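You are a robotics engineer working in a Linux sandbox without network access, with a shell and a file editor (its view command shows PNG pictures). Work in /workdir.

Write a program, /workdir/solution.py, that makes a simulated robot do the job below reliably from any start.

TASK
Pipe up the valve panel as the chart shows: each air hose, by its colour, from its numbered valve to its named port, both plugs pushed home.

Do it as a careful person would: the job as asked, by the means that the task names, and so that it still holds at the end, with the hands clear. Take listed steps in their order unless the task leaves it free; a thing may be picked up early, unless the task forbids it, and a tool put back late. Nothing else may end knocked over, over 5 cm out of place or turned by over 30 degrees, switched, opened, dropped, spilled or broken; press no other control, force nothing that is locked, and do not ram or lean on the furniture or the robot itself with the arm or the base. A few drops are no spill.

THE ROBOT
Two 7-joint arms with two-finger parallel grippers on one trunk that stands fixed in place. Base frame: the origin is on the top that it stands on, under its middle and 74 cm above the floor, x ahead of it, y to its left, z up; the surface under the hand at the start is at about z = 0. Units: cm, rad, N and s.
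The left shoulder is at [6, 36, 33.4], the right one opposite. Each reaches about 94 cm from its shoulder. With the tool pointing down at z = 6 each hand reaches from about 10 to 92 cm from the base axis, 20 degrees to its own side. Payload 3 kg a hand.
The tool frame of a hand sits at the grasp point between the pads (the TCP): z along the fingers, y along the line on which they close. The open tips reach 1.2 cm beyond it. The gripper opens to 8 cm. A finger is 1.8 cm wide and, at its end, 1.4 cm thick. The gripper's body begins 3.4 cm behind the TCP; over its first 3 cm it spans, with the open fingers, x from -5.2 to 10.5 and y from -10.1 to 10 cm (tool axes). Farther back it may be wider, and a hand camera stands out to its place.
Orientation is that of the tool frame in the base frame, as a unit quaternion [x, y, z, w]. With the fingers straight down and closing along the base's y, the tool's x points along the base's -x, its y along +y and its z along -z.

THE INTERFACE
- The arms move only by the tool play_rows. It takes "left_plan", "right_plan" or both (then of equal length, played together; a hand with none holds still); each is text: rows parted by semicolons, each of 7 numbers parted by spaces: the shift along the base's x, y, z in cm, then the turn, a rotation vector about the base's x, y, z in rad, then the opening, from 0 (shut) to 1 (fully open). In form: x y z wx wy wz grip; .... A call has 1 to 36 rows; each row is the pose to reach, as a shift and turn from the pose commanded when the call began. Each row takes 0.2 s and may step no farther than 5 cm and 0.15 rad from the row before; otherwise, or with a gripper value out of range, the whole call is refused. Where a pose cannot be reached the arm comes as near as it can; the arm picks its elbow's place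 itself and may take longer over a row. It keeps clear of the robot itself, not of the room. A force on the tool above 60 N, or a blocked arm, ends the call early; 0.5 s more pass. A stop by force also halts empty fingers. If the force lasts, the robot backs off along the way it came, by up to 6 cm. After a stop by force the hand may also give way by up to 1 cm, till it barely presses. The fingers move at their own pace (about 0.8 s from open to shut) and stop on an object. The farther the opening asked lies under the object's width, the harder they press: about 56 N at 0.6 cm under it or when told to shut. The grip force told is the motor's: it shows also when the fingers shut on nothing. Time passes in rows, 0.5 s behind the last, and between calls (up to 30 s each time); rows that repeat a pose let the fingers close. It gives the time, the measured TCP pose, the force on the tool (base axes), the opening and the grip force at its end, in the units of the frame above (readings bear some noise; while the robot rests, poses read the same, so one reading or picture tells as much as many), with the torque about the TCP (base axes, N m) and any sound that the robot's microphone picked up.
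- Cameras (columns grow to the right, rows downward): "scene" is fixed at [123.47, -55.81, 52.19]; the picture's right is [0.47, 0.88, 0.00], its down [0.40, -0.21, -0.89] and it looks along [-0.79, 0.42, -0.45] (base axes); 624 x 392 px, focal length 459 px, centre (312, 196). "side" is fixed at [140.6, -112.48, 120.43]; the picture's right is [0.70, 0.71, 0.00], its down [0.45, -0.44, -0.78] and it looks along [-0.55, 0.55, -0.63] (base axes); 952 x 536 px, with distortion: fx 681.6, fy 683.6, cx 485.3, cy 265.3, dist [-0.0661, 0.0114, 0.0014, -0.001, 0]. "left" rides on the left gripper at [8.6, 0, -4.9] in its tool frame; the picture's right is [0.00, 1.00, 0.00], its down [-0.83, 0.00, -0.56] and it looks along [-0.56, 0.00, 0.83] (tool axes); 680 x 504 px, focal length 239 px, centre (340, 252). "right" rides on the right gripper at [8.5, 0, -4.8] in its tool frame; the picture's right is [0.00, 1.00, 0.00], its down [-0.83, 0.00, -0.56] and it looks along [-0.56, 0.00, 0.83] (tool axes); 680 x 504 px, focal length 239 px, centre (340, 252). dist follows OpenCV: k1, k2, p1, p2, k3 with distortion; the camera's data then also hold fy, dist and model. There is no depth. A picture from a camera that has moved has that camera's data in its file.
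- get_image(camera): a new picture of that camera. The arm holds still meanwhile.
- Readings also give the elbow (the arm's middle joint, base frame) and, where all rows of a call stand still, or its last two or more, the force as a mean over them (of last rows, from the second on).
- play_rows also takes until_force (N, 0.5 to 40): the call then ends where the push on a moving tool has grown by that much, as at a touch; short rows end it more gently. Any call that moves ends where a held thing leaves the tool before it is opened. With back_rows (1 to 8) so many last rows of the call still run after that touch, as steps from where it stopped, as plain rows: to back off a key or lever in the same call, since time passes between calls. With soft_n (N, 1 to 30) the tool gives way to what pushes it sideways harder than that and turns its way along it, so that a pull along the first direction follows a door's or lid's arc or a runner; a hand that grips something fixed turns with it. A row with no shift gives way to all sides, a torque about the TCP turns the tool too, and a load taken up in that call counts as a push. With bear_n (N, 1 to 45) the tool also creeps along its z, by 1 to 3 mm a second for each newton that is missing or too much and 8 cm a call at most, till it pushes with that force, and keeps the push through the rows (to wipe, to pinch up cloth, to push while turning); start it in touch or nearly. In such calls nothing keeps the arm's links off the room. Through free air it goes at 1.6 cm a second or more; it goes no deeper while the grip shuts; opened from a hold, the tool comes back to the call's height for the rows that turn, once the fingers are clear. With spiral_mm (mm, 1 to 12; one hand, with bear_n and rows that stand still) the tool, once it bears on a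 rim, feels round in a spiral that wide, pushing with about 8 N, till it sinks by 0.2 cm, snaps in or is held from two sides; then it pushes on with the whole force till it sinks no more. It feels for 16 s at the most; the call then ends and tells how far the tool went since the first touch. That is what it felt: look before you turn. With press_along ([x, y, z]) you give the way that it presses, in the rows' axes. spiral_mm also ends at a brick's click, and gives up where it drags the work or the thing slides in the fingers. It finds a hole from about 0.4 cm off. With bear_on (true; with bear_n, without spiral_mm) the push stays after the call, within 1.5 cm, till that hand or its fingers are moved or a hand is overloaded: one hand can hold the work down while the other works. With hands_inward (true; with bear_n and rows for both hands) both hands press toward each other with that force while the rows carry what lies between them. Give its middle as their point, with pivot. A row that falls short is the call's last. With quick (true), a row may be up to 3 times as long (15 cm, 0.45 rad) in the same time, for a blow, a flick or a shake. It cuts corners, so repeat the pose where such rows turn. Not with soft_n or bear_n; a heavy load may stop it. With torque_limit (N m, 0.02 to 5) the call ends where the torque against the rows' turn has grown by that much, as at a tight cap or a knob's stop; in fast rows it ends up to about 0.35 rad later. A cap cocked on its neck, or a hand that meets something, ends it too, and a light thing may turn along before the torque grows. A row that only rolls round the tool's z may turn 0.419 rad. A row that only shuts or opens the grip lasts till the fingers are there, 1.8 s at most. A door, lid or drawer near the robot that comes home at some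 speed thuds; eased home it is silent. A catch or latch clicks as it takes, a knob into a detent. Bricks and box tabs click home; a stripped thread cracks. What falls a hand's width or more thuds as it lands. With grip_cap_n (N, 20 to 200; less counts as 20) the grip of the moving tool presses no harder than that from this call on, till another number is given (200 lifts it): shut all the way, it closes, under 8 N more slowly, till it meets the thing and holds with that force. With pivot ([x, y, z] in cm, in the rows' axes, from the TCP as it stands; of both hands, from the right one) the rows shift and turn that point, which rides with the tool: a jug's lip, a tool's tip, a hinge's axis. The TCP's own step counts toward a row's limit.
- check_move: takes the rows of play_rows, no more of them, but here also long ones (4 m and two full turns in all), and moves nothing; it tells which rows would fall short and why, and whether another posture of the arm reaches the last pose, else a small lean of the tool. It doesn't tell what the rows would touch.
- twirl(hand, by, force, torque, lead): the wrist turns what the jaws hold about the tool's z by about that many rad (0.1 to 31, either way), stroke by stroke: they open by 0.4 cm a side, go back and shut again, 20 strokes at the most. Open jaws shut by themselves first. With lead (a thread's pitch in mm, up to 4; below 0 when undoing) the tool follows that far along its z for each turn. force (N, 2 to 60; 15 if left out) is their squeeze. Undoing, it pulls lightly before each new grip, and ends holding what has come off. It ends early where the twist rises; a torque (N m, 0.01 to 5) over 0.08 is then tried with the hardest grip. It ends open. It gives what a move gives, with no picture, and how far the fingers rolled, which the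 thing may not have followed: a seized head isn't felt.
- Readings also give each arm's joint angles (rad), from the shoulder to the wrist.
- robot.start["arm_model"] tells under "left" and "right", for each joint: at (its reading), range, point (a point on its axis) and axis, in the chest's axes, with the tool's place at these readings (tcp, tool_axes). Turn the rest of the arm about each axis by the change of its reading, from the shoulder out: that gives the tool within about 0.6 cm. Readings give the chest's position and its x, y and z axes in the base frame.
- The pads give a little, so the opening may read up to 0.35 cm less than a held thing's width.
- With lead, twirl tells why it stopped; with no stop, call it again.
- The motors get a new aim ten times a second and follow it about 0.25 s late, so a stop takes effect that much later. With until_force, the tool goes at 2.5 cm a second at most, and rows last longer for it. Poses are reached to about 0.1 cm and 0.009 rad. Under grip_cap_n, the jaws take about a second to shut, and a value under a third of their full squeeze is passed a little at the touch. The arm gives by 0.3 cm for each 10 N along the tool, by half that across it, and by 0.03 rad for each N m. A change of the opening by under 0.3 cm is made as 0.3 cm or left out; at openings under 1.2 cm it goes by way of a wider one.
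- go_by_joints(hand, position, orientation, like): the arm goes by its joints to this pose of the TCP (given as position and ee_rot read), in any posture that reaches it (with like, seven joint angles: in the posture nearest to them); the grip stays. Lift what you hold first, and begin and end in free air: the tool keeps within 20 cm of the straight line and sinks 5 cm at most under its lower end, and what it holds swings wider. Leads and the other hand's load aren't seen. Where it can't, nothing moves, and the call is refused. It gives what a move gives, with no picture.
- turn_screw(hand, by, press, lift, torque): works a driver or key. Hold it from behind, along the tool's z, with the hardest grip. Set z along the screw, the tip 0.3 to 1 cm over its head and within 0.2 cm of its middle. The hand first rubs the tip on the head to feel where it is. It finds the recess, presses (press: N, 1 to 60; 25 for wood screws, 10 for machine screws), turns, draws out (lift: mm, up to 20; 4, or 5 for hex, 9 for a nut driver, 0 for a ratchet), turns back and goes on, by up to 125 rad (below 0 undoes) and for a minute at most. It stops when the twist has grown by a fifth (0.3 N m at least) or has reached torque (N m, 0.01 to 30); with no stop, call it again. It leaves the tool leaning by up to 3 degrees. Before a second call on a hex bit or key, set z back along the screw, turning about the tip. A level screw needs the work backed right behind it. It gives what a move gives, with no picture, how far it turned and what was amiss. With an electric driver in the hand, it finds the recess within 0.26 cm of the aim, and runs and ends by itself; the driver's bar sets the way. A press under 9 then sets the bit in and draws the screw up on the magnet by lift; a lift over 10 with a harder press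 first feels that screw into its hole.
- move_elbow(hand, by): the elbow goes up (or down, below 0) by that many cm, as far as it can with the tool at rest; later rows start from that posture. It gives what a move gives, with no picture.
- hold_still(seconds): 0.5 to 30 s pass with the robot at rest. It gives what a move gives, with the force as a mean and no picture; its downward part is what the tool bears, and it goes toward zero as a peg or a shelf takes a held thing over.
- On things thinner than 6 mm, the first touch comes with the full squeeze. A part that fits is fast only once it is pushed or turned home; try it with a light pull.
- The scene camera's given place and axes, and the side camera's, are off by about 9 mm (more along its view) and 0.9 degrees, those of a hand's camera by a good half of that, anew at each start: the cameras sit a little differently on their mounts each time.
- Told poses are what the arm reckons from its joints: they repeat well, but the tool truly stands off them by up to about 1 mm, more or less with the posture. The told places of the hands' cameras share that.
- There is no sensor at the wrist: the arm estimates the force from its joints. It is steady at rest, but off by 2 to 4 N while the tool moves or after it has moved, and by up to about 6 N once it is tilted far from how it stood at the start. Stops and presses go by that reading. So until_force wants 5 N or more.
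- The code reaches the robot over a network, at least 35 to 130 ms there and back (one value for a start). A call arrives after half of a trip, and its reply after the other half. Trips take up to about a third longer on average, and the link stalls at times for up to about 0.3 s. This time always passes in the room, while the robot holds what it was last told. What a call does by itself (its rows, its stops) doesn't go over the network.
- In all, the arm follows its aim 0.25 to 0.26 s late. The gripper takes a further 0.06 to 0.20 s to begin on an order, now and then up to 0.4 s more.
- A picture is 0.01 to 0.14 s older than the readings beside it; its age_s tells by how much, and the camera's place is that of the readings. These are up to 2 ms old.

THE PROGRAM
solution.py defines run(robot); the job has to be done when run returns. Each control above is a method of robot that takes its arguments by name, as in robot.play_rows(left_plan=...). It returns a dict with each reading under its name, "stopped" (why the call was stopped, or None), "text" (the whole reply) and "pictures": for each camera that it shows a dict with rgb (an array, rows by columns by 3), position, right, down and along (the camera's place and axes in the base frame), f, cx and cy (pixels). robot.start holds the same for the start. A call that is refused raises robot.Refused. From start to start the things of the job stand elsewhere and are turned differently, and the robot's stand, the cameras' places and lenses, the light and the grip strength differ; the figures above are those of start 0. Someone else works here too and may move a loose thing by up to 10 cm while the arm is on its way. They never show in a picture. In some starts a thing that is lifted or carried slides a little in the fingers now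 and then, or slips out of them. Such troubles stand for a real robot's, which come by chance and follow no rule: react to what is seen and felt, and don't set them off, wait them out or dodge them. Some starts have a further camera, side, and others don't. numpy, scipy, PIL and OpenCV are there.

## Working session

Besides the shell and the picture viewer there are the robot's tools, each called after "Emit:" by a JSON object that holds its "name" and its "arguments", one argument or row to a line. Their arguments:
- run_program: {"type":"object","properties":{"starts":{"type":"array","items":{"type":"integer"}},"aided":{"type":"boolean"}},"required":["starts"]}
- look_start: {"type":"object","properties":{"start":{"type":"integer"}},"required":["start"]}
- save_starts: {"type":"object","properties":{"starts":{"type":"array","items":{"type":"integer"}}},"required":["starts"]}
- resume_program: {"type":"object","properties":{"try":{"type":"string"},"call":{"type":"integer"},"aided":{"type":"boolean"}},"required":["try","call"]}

Start 0 reads:
t: 0.0
left_position: [64.02, 10.8, 31.57]
left_ee_rot: [0.0, 1.0, 0.0, -0.002]
left_contact_force: [0.0, 0.0, 0.0]
left_moment: [0.0, 0.0, 0.0]
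left_grip_width: 7.99
left_grasp_force: 0.1
left_joint angles: [0.323, 0.271, 0.096, 1.754, -0.026, 1.122, 0.426]
left_elbow: [21.29, 30.1, 61.69]
right_position: [46.89, -26.57, 36.43]
right_ee_rot: [0.001, 1.0, -0.001, 0.0]
right_contact_force: [0.0, 0.0, 0.0]
right_moment: [0.0, 0.0, 0.0]
right_grip_width: 7.99
right_grasp_force: 0.1
right_joint angles: [0.115, -0.415, 0.101, 2.414, 0.044, 1.143, 0.192]
right_elbow: [0.71, -35.8, 65.59]
chest position: [0.01, 0.01, 33.39]
chest axes: [[1.0, 0.0, 0.0], [0.0, 1.0, 0.0], [0.0, 0.0, 1.0]]
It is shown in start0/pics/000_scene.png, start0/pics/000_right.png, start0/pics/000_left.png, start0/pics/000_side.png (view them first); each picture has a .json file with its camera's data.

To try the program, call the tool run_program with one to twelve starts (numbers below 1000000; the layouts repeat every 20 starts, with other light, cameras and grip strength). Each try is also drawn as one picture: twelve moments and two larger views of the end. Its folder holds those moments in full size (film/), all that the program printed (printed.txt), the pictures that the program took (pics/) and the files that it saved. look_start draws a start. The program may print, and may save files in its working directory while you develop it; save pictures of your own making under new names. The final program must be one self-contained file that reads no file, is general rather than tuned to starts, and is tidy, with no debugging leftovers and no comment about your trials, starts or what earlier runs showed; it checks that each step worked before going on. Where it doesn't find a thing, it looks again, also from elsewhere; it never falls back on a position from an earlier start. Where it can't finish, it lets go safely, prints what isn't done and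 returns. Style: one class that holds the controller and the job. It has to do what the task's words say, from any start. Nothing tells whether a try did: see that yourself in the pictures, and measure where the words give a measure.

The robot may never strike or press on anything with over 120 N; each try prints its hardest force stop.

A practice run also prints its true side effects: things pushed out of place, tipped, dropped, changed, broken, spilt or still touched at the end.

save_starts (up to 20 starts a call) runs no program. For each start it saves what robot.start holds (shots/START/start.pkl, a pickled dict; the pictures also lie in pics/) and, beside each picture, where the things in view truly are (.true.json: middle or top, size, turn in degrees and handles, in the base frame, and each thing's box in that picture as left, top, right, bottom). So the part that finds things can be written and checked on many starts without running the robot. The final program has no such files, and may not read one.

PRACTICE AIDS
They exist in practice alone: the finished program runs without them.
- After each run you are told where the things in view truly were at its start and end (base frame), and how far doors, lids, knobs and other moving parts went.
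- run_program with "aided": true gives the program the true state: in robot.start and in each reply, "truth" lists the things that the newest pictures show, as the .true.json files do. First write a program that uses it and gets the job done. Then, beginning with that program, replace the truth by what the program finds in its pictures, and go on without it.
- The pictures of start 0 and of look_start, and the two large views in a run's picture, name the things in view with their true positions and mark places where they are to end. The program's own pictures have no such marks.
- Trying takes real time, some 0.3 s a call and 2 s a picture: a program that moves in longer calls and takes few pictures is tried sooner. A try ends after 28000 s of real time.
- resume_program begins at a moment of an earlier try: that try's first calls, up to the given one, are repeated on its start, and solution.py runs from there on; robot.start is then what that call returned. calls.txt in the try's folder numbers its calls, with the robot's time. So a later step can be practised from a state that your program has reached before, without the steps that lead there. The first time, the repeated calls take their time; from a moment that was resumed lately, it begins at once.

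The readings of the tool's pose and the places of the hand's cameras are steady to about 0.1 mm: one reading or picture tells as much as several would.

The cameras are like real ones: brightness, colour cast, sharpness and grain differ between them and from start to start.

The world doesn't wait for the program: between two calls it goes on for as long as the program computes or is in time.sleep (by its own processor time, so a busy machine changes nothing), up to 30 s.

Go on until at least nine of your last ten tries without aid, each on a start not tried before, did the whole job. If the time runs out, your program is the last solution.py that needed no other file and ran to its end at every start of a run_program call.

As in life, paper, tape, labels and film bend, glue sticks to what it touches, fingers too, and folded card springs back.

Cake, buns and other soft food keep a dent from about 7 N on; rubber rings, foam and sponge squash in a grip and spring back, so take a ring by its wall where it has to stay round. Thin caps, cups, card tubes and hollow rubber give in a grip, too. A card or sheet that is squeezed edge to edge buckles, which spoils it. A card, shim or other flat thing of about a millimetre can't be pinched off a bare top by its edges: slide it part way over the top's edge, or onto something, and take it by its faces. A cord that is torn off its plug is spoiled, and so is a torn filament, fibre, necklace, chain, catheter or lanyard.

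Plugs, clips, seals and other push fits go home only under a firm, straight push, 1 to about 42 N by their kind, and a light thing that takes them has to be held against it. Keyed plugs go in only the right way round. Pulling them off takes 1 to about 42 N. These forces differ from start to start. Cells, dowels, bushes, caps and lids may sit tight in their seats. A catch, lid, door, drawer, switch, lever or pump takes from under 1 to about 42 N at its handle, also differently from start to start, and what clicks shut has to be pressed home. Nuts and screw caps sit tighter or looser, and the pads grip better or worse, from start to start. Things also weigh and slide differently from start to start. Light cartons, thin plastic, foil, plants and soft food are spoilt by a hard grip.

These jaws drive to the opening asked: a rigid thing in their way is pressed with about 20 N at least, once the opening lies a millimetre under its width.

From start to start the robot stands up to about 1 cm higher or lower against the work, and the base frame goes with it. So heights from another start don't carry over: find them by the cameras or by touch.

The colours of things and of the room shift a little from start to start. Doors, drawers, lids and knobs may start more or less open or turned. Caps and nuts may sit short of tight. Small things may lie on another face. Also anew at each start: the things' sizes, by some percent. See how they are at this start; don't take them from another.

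```bash
cd /workdir; ls -laR . | head -50; cat start0/pics/*.json; nproc; python3 -c "import cv2, numpy, scipy; print(cv2.__version__, numpy.__version__, scipy.__version__)"
```

```text
.:
total 16
drwxr-xr-x  4 agent agent 4096 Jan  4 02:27 .
drwxr-xr-x 22 root  root  4096 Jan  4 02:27 ..
drwxr-xr-x  2 agent agent 4096 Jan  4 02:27 pics
drwxr-xr-x  3 agent agent 4096 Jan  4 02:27 start0

./pics:
total 8
drwxr-xr-x 2 agent agent 4096 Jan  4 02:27 .
drwxr-xr-x 4 agent agent 4096 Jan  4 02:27 ..

./start0:
total 12
drwxr-xr-x 3 agent agent 4096 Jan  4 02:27 .
drwxr-xr-x 4 agent agent 4096 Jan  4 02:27 ..
drwxr-xr-x 2 agent agent 4096 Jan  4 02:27 pics

./start0/pics:
total 2148
drwxr-xr-x 2 agent agent   4096 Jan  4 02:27 .
drwxr-xr-x 3 agent agent   4096 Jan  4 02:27 ..
-rw-r--r-- 1 agent agent    192 Jan  1  1970 000_left.json
-rw-r--r-- 1 agent agent 520043 Jan  1  1970 000_left.png
-rw-r--r-- 1 agent agent    195 Jan  1  1970 000_right.json
-rw-r--r-- 1 agent agent 540982 Jan  1  1970 000_right.png
-rw-r--r-- 1 agent agent    196 Jan  1  1970 000_scene.json
-rw-r--r-- 1 agent agent 367123 Jan  1  1970 000_scene.png
-rw-r--r-- 1 agent agent    273 Jan  1  1970 000_side.json
-rw-r--r-- 1 agent agent 739923 Jan  1  1970 000_side.png
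{"position": [55.33, 10.76, 36.57], "right": [0.0001, 1.0, 0.0002], "down": [0.8284, -0.0003, 0.5601], "along": [0.5601, 0.0002, -0.8284], "f": 238.7, "cx": 340.0, "cy": 252.0, "age_s": 0.089}{"position": [38.23, -26.65, 41.28], "right": [0.0011, 1.0, -0.0008], "down": [0.8265, -0.0004, 0.5629], "along": [0.5629, -0.0013, -0.8265], "f": 238.7, "cx": 340.0, "cy": 252.0, "age_s": 0.105}{"position": [123.47, -55.81, 52.19], "right": [0.4748, 0.8801, 0.0], "down": [0.3965, -0.2139, -0.8928], "along": [-0.7857, 0.4239, -0.4505], "f": 459.3, "cx": 312.0, "cy": 196.0, "age_s": 0.105}{"position": [140.6, -112.48, 120.43], "right": [0.704, 0.7102, 0.0], "down": [0.4481, -0.4442, -0.7758], "along": [-0.551, 0.5462, -0.6309], "f": 681.6, "cx": 485.3, "cy": 265.3, "fy": 683.6, "dist": [-0.0661, 0.0114, 0.0014, -0.001, 0], "model": "radial", "age_s": 0.112}2
4.12.0 2.3.5 1.16.1
```

View /workdir/start0/pics/000_scene.png

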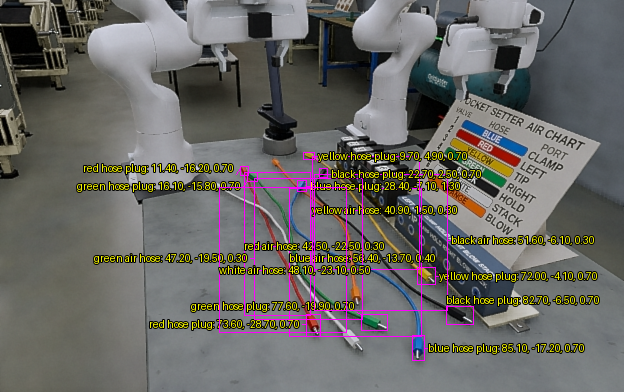

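View /workdir/start0/pics/000_right.png

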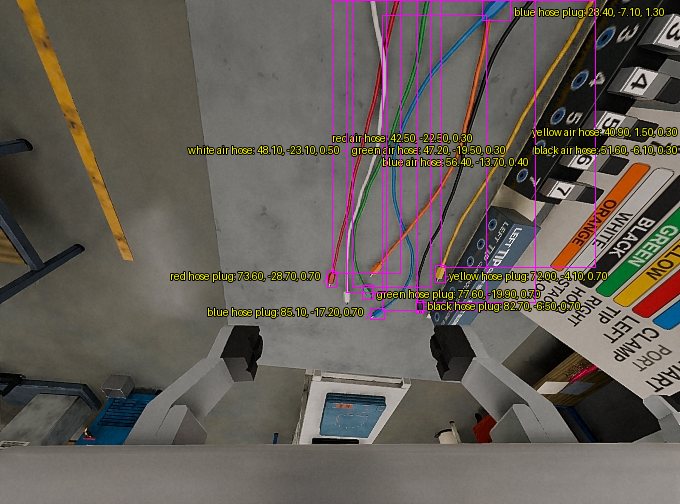

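View /workdir/start0/pics/000_left.png

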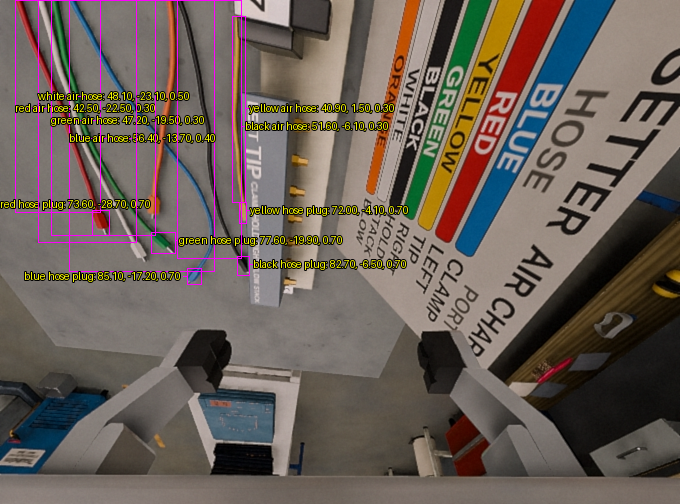

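View /workdir/start0/pics/000_side.png

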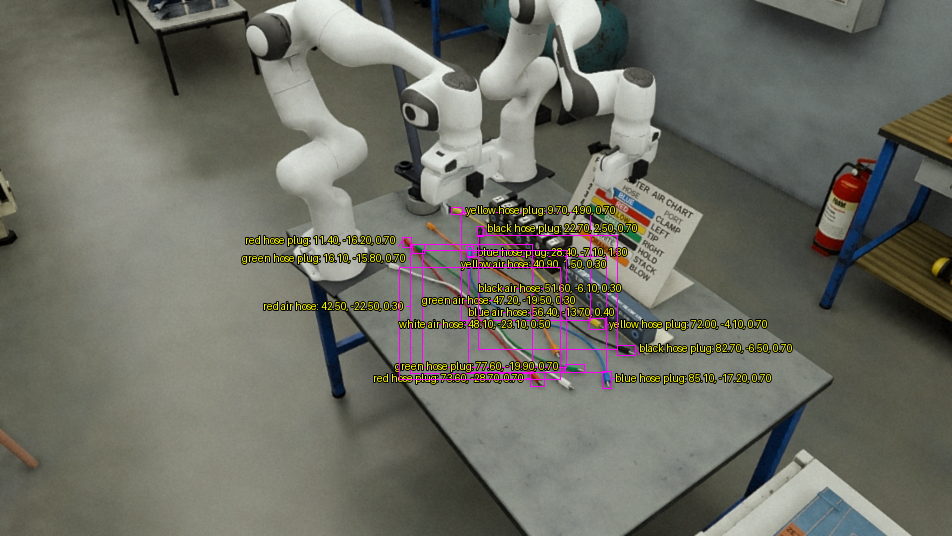

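Emit:
{"name": "save_starts", "arguments": {
  "starts": [0,1,2,3,4,5,6,7,8,9,10,11,12,13,14,15,16,17,18,19]
}}

```text
shots/0: start.pkl, pics/000_scene.true.json, pics/000_right.true.json, pics/000_left.true.json, pics/000_side.true.json
shots/1: start.pkl, pics/000_scene.true.json, pics/000_right.true.json, pics/000_left.true.json, pics/000_side.true.json
shots/2: start.pkl, pics/000_scene.true.json, pics/000_right.true.json, pics/000_left.true.json, pics/000_side.true.json
shots/3: start.pkl, pics/000_scene.true.json, pics/000_right.true.json, pics/000_left.true.json, pics/000_side.true.json
shots/4: start.pkl, pics/000_scene.true.json, pics/000_right.true.json, pics/000_left.true.json, pics/000_side.true.json
shots/5: start.pkl, pics/000_scene.true.json, pics/000_right.true.json, pics/000_left.true.json, pics/000_side.true.json
shots/6: start.pkl, pics/000_scene.true.json, pics/000_right.true.json, pics/000_left.true.json, pics/000_side.true.json
shots/7: start.pkl, pics/000_scene.true.json, pics/000_right.true.json, pics/000_left.true.json, pics/000_side.true.json
shots/8: start.pkl, pics/000_scene.true.json, pics/000_right.true.json, pics/000_left.true.json, pics/000_side.true.json
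shots/9: start.pkl, pics/000_scene.true.json, pics/000_right.true.json, pics/000_left.true.json, pics/000_side.true.json
shots/10: start.pkl, pics/000_scene.true.json, pics/000_right.true.json, pics/000_left.true.json, pics/000_side.true.json
shots/11: start.pkl, pics/000_scene.true.json, pics/000_right.true.json, pics/000_left.true.json, pics/000_side.true.json
shots/12: start.pkl, pics/000_scene.true.json, pics/000_right.true.json, pics/000_left.true.json, pics/000_side.true.json
shots/13: start.pkl, pics/000_scene.true.json, pics/000_right.true.json, pics/000_left.true.json, pics/000_side.true.json
shots/14: start.pkl, pics/000_scene.true.json, pics/000_right.true.json, pics/000_left.true.json, pics/000_side.true.json
shots/15: start.pkl, pics/000_scene.true.json, pics/000_right.true.json, pics/000_left.true.json, pics/000_side.true.json
shots/16: start.pkl, pics/000_scene.true.json, pics/000_right.true.json, pics/000_left.true.json, pics/000_side.true.json
shots/17: start.pkl, pics/000_scene.true.json, pics/000_right.true.json, pics/000_left.true.json, pics/000_side.true.json
shots/18: start.pkl, pics/000_scene.true.json, pics/000_right.true.json, pics/000_left.true.json, pics/000_side.true.json
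shots/19: start.pkl, pics/000_scene.true.json, pics/000_right.true.json, pics/000_left.true.json, pics/000_side.true.json
```

```bash
cd /workdir; ls shots/0 shots/0/pics; cat shots/0/pics/000_scene.true.json; echo; python3 -c "
import pickle
d=pickle.load(open('shots/0/start.pkl','rb'))
for k,v in d.items():
    if k!='pictures': print(k,':',v)
for k,v in d['pictures'].items(): print(k,{a:(b if a!='rgb' else b.shape) for a,b in v.items()})
"; pip list 2>/dev/null; fc-list | head -30; which gcc g++ cc tesseract; free -g
```

```text
shots/0:
pics
start.pkl

shots/0/pics:
000_left.json
000_left.png
000_left.true.json
000_right.json
000_right.png
000_right.true.json
000_scene.json
000_scene.png
000_scene.true.json
000_side.json
000_side.png
000_side.true.json
{"time_s": 0.0, "things": [{"name": "blue air hose", "centre": [56.4, -13.7, 0.4], "corners": [[29.9, -8.5, 1.2], [29.9, -8.5, 1.2], [83.6, -15.8, 0.7], [83.6, -15.8, 0.7]], "top_z": 1.2, "box": [289, 188, 421, 336]}, {"name": "blue hose plug", "centre": [28.4, -7.1, 1.3], "size": [1.4, 1.6, 4.4], "yaw": 91.0, "tilt": 93, "foot_top_z": [0.5, 2.2], "box": [297, 180, 306, 191]}, {"name": "blue hose plug", "centre": [85.1, -17.2, 0.7], "size": [1.4, 1.6, 4.4], "yaw": 36.0, "tilt": 90, "foot_top_z": [0.0, 1.4], "box": [412, 335, 424, 360]}, {"name": "red air hose", "centre": [42.5, -22.5, 0.3], "corners": [[13.4, -16.6, 0.7], [13.4, -16.6, 0.7], [71.6, -28.3, 0.7], [71.6, -28.3, 0.7]], "top_z": 0.7, "box": [244, 172, 310, 315]}, {"name": "red hose plug", "centre": [11.4, -16.2, 0.7], "size": [1.4, 1.6, 4.4], "yaw": -65.0, "tilt": 90, "foot_top_z": [0.0, 1.4], "box": [240, 166, 248, 175]}, {"name": "red hose plug", "centre": [73.6, -28.7, 0.7], "size": [1.4, 1.6, 4.4], "yaw": 157.0, "tilt": 90, "foot_top_z": [0.0, 1.4], "box":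 [306, 314, 320, 336]}, {"name": "yellow air hose", "centre": [40.9, 1.5, 0.3], "corners": [[11.7, 5.2, 0.7], [11.7, 5.2, 0.7], [70.0, -4.0, 0.7], [70.0, -4.0, 0.7]], "top_z": 0.7, "box": [312, 156, 419, 269]}, {"name": "yellow hose plug", "centre": [9.7, 4.9, 0.7], "size": [1.4, 1.6, 4.4], "yaw": -73.0, "tilt": 90, "foot_top_z": [0.0, 1.4], "box": [303, 152, 314, 159]}, {"name": "yellow hose plug", "centre": [72.0, -4.1, 0.7], "size": [1.4, 1.6, 4.4], "yaw": -113.0, "tilt": 90, "foot_top_z": [0.0, 1.4], "box": [417, 267, 435, 284]}, {"name": "green air hose", "centre": [47.2, -19.5, 0.3], "corners": [[18.1, -15.6, 0.7], [18.1, -15.6, 0.7], [75.9, -20.8, 0.7], [75.9, -20.8, 0.7]], "top_z": 0.7, "box": [254, 178, 362, 319]}, {"name": "green hose plug", "centre": [16.1, -15.8, 0.7], "size": [1.4, 1.6, 4.4], "yaw": -38.0, "tilt": 90, "foot_top_z": [0.0, 1.4], "box": [247, 172, 257, 181]}, {"name": "green hose plug", "centre": [77.6, -19.9, 0.7], "size": [1.4, 1.6, 4.4], "yaw": -65.0, "tilt": 90, "foot_top_z": [0.0, 1.4], "box": [361, 314, 387, 330]}, {"name": "black air hose", "centre": [51.6, -6.1, 0.3], "corners": [[24.0, 1.0, 0.7], [24.0, 1.0, 0.7], [80.8, -7.0, 0.7], [80.8, -7.0, 0.7]], "top_z": 0.7, "box": [314, 174, 447, 310]}, {"name": "black hose plug", "centre": [22.7, 2.5, 0.7], "size": [1.4, 1.6, 4.4], "yaw": 34.0, "tilt": 90, "foot_top_z": [0.0, 1.4], "box": [319, 168, 327, 177]}, {"name": "black hose plug", "centre": [82.7, -6.5, 0.7], "size": [1.4, 1.6, 4.4], "yaw": -47.0, "tilt": 90, "foot_top_z": [0.0, 1.4], "box": [446, 306, 473, 324]}, {"name": "white air hose", "centre": [48.1, -23.1, 0.5], "corners": [[19.4, -25.7, 0.7], [19.4, -25.7, 0.7], [77.4, -24.9, 0.7], [77.4, -24.9, 0.7]], "top_z": 0.9, "box": [219, 187, 346, 332]}]}
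stopped : None
text : t: 0.0
left_position: [64.02, 10.8, 31.57]
left_ee_rot: [0.0, 1.0, 0.0, -0.002]
left_contact_force: [0.0, 0.0, 0.0]
left_moment: [0.0, 0.0, 0.0]
left_grip_width: 7.99
left_grasp_force: 0.1
left_joint angles: [0.323, 0.271, 0.096, 1.754, -0.026, 1.122, 0.426]
left_elbow: [21.29, 30.1, 61.69]
right_position: [46.89, -26.57, 36.43]
right_ee_rot: [0.001, 1.0, -0.001, 0.0]
right_contact_force: [0.0, 0.0, 0.0]
right_moment: [0.0, 0.0, 0.0]
right_grip_width: 7.99
right_grasp_force: 0.1
right_joint angles: [0.115, -0.415, 0.101, 2.414, 0.044, 1.143, 0.192]
right_elbow: [0.71, -35.8, 65.59]
chest position: [0.01, 0.01, 33.39]
chest axes: [[1.0, 0.0, 0.0], [0.0, 1.0, 0.0], [0.0, 0.0, 1.0]]
t : 0.0
left_position : [64.02, 10.8, 31.57]
left_ee_rot : [0.0, 1.0, 0.0, -0.002]
left_contact_force : [0.0, 0.0, 0.0]
left_moment : [0.0, 0.0, 0.0]
left_grip_width : 7.99
left_grasp_force : 0.1
left_joint angles : [0.323, 0.271, 0.096, 1.754, -0.026, 1.122, 0.426]
left_elbow : [21.29, 30.1, 61.69]
right_position : [46.89, -26.57, 36.43]
right_ee_rot : [0.001, 1.0, -0.001, 0.0]
right_contact_force : [0.0, 0.0, 0.0]
right_moment : [0.0, 0.0, 0.0]
right_grip_width : 7.99
right_grasp_force : 0.1
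right_joint angles : [0.115, -0.415, 0.101, 2.414, 0.044, 1.143, 0.192]
right_elbow : [0.71, -35.8, 65.59]
chest position : [0.01, 0.01, 33.39]
chest axes : [[1.0, 0.0, 0.0], [0.0, 1.0, 0.0], [0.0, 0.0, 1.0]]
arm_model : {'left': {'at': [0.32323, 0.2707, 0.09529, 1.75371, -0.02618, 1.12137, 0.42638], 'range': [[-2.86234, 2.86234], [-1.72788, 1.72788], [-2.86234, 2.86234], [0.10472, 3.03687], [-2.86234, 2.86234], [-0.57596, 3.12414], [-3.64774, 2.07694]], 'point': [[6.0, 36.0, 0.0], [6.0, 36.0, 0.0], [14.01, 33.32, 30.45], [21.27, 30.06, 28.26], [56.07, 14.45, 18.89], [56.07, 14.45, 18.89], [64.05, 10.81, 8.17]], 'axis': [[0.0, 0.0, -1.0], [0.3177, 0.9482, 0.0], [-0.2536, 0.085, -0.9636], [0.4032, 0.9147, -0.0255], [-0.8185, 0.373, 0.437], [0.4138, 0.9104, -0.002], [0.0035, 0.0006, 1.0]], 'slides': [False, False, False, False, False, False, False], 'tcp': [64.01, 10.8, -1.83], 'tool_axes': [[-1.0, 0.0003, 0.0035], [0.0003, 1.0, -0.0006], [-0.0035, -0.0006, -1.0]]}, 'right': {'at': [0.11589, -0.41556, 0.10105, 2.41379, 0.04346, 1.14232, 0.19129], 'range': [[-2.86234, 2.86234], [-1.72788, 1.72788], [-2.86234, 2.86234], [0.10472, 3.03687], [-2.86234, 2.86234], [-0.57596, 3.12414], [-3.64774, 2.07694]], 'point': [[6.0, -36.0, 0.0], [6.0, -36.0, 0.0], [-6.67, -37.48, 28.91], [0.69, -35.78, 32.23], [38.28, -28.18, 23.75], [38.28, -28.18, 23.75], [46.92, -26.53, 13.05]], 'axis': [[0.0, 0.0, 1.0], [-0.1157, 0.9933, 0.0], [-0.401, -0.0467, 0.9149], [-0.2068, 0.9775, -0.0407], [0.8931, 0.1716, -0.4159], [-0.1892, 0.9819, -0.0012], [-0.0003, -0.0013, -1.0]], 'slides': [False, False, False, False, False, False, False], 'tcp': [46.91, -26.54, 3.05], 'tool_axes': [[-1.0, 0.0009, 0.0003], [0.0009, 1.0, -0.0013], [-0.0003, -0.0013, -1.0]]}}
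scene {'position': array([123.47, -55.81,  52.19]), 'right': array([0.4748, 0.8801, 0.    ]), 'down': array([ 0.3965, -0.2139, -0.8928]), 'along': array([-0.7857,  0.4239, -0.4505]), 'f': 459.3, 'cx': 312.0, 'cy': 196.0, 'age_s': 0.105, 'rgb': (392, 624, 3)}
right {'position': array([ 38.23, -26.65,  41.28]), 'right': array([ 1.1e-03,  1.0e+00, -8.0e-04]), 'down': array([ 8.265e-01, -4.000e-04,  5.629e-01]), 'along': array([ 0.5629, -0.0013, -0.8265]), 'f': 238.7, 'cx': 340.0, 'cy': 252.0, 'age_s': 0.105, 'rgb': (504, 680, 3)}
left {'position': array([55.33, 10.76, 36.57]), 'right': array([1.e-04, 1.e+00, 2.e-04]), 'down': array([ 8.284e-01, -3.000e-04,  5.601e-01]), 'along': array([ 5.601e-01,  2.000e-04, -8.284e-01]), 'f': 238.7, 'cx': 340.0, 'cy': 252.0, 'age_s': 0.089, 'rgb': (504, 680, 3)}
side {'position': array([ 140.6 , -112.48,  120.43]), 'right': array([0.704 , 0.7102, 0.    ]), 'down': array([ 0.4481, -0.4442, -0.7758]), 'along': array([-0.551 ,  0.5462, -0.6309]), 'f': 681.6, 'cx': 485.3, 'cy': 265.3, 'fy': 683.6, 'dist': array([-0.0661,  0.0114,  0.0014, -0.001 ,  0.    ]), 'model': 'radial', 'age_s': 0.112, 'rgb': (536, 952, 3)}
               total        used        free      shared  buff/cache   available
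Mem:               3           0           3           0           0           3
Swap:              0           0           0bash: fc-list: command not found
which: no gcc in (/usr/local/sbin:/usr/local/bin:/usr/sbin:/usr/bin:/sbin:/bin)
which: no g++ in (/usr/local/sbin:/usr/local/bin:/usr/sbin:/usr/bin:/sbin:/bin)
which: no cc in (/usr/local/sbin:/usr/local/bin:/usr/sbin:/usr/bin:/sbin:/bin)
which: no tesseract in (/usr/local/sbin:/usr/local/bin:/usr/sbin:/usr/bin:/sbin:/bin)
```

```bash
cd /workdir; mkdir -p tmp; python3 -c "
import cv2,numpy as np
for n,rng in enumerate([range(0,6),range(6,12),range(12,18)]):
    ims=[cv2.imread(f'shots/{i}/pics/000_scene.png') for i in rng]
    print([i.shape for i in ims])
    ims=[cv2.resize(i,(624,392)) for i in ims]
    cv2.imwrite(f'tmp/m{n}.png',np.vstack([np.hstack(ims[k:k+2]) for k in (0,2,4)]))
"
```

```text
[(392, 624, 3), (392, 624, 3), (392, 624, 3), (392, 624, 3), (392, 624, 3), (392, 624, 3)]
[(392, 624, 3), (392, 624, 3), (392, 624, 3), (392, 624, 3), (392, 624, 3), (392, 624, 3)]
[(392, 624, 3), (392, 624, 3), (392, 624, 3), (392, 624, 3), (392, 624, 3), (392, 624, 3)]
```

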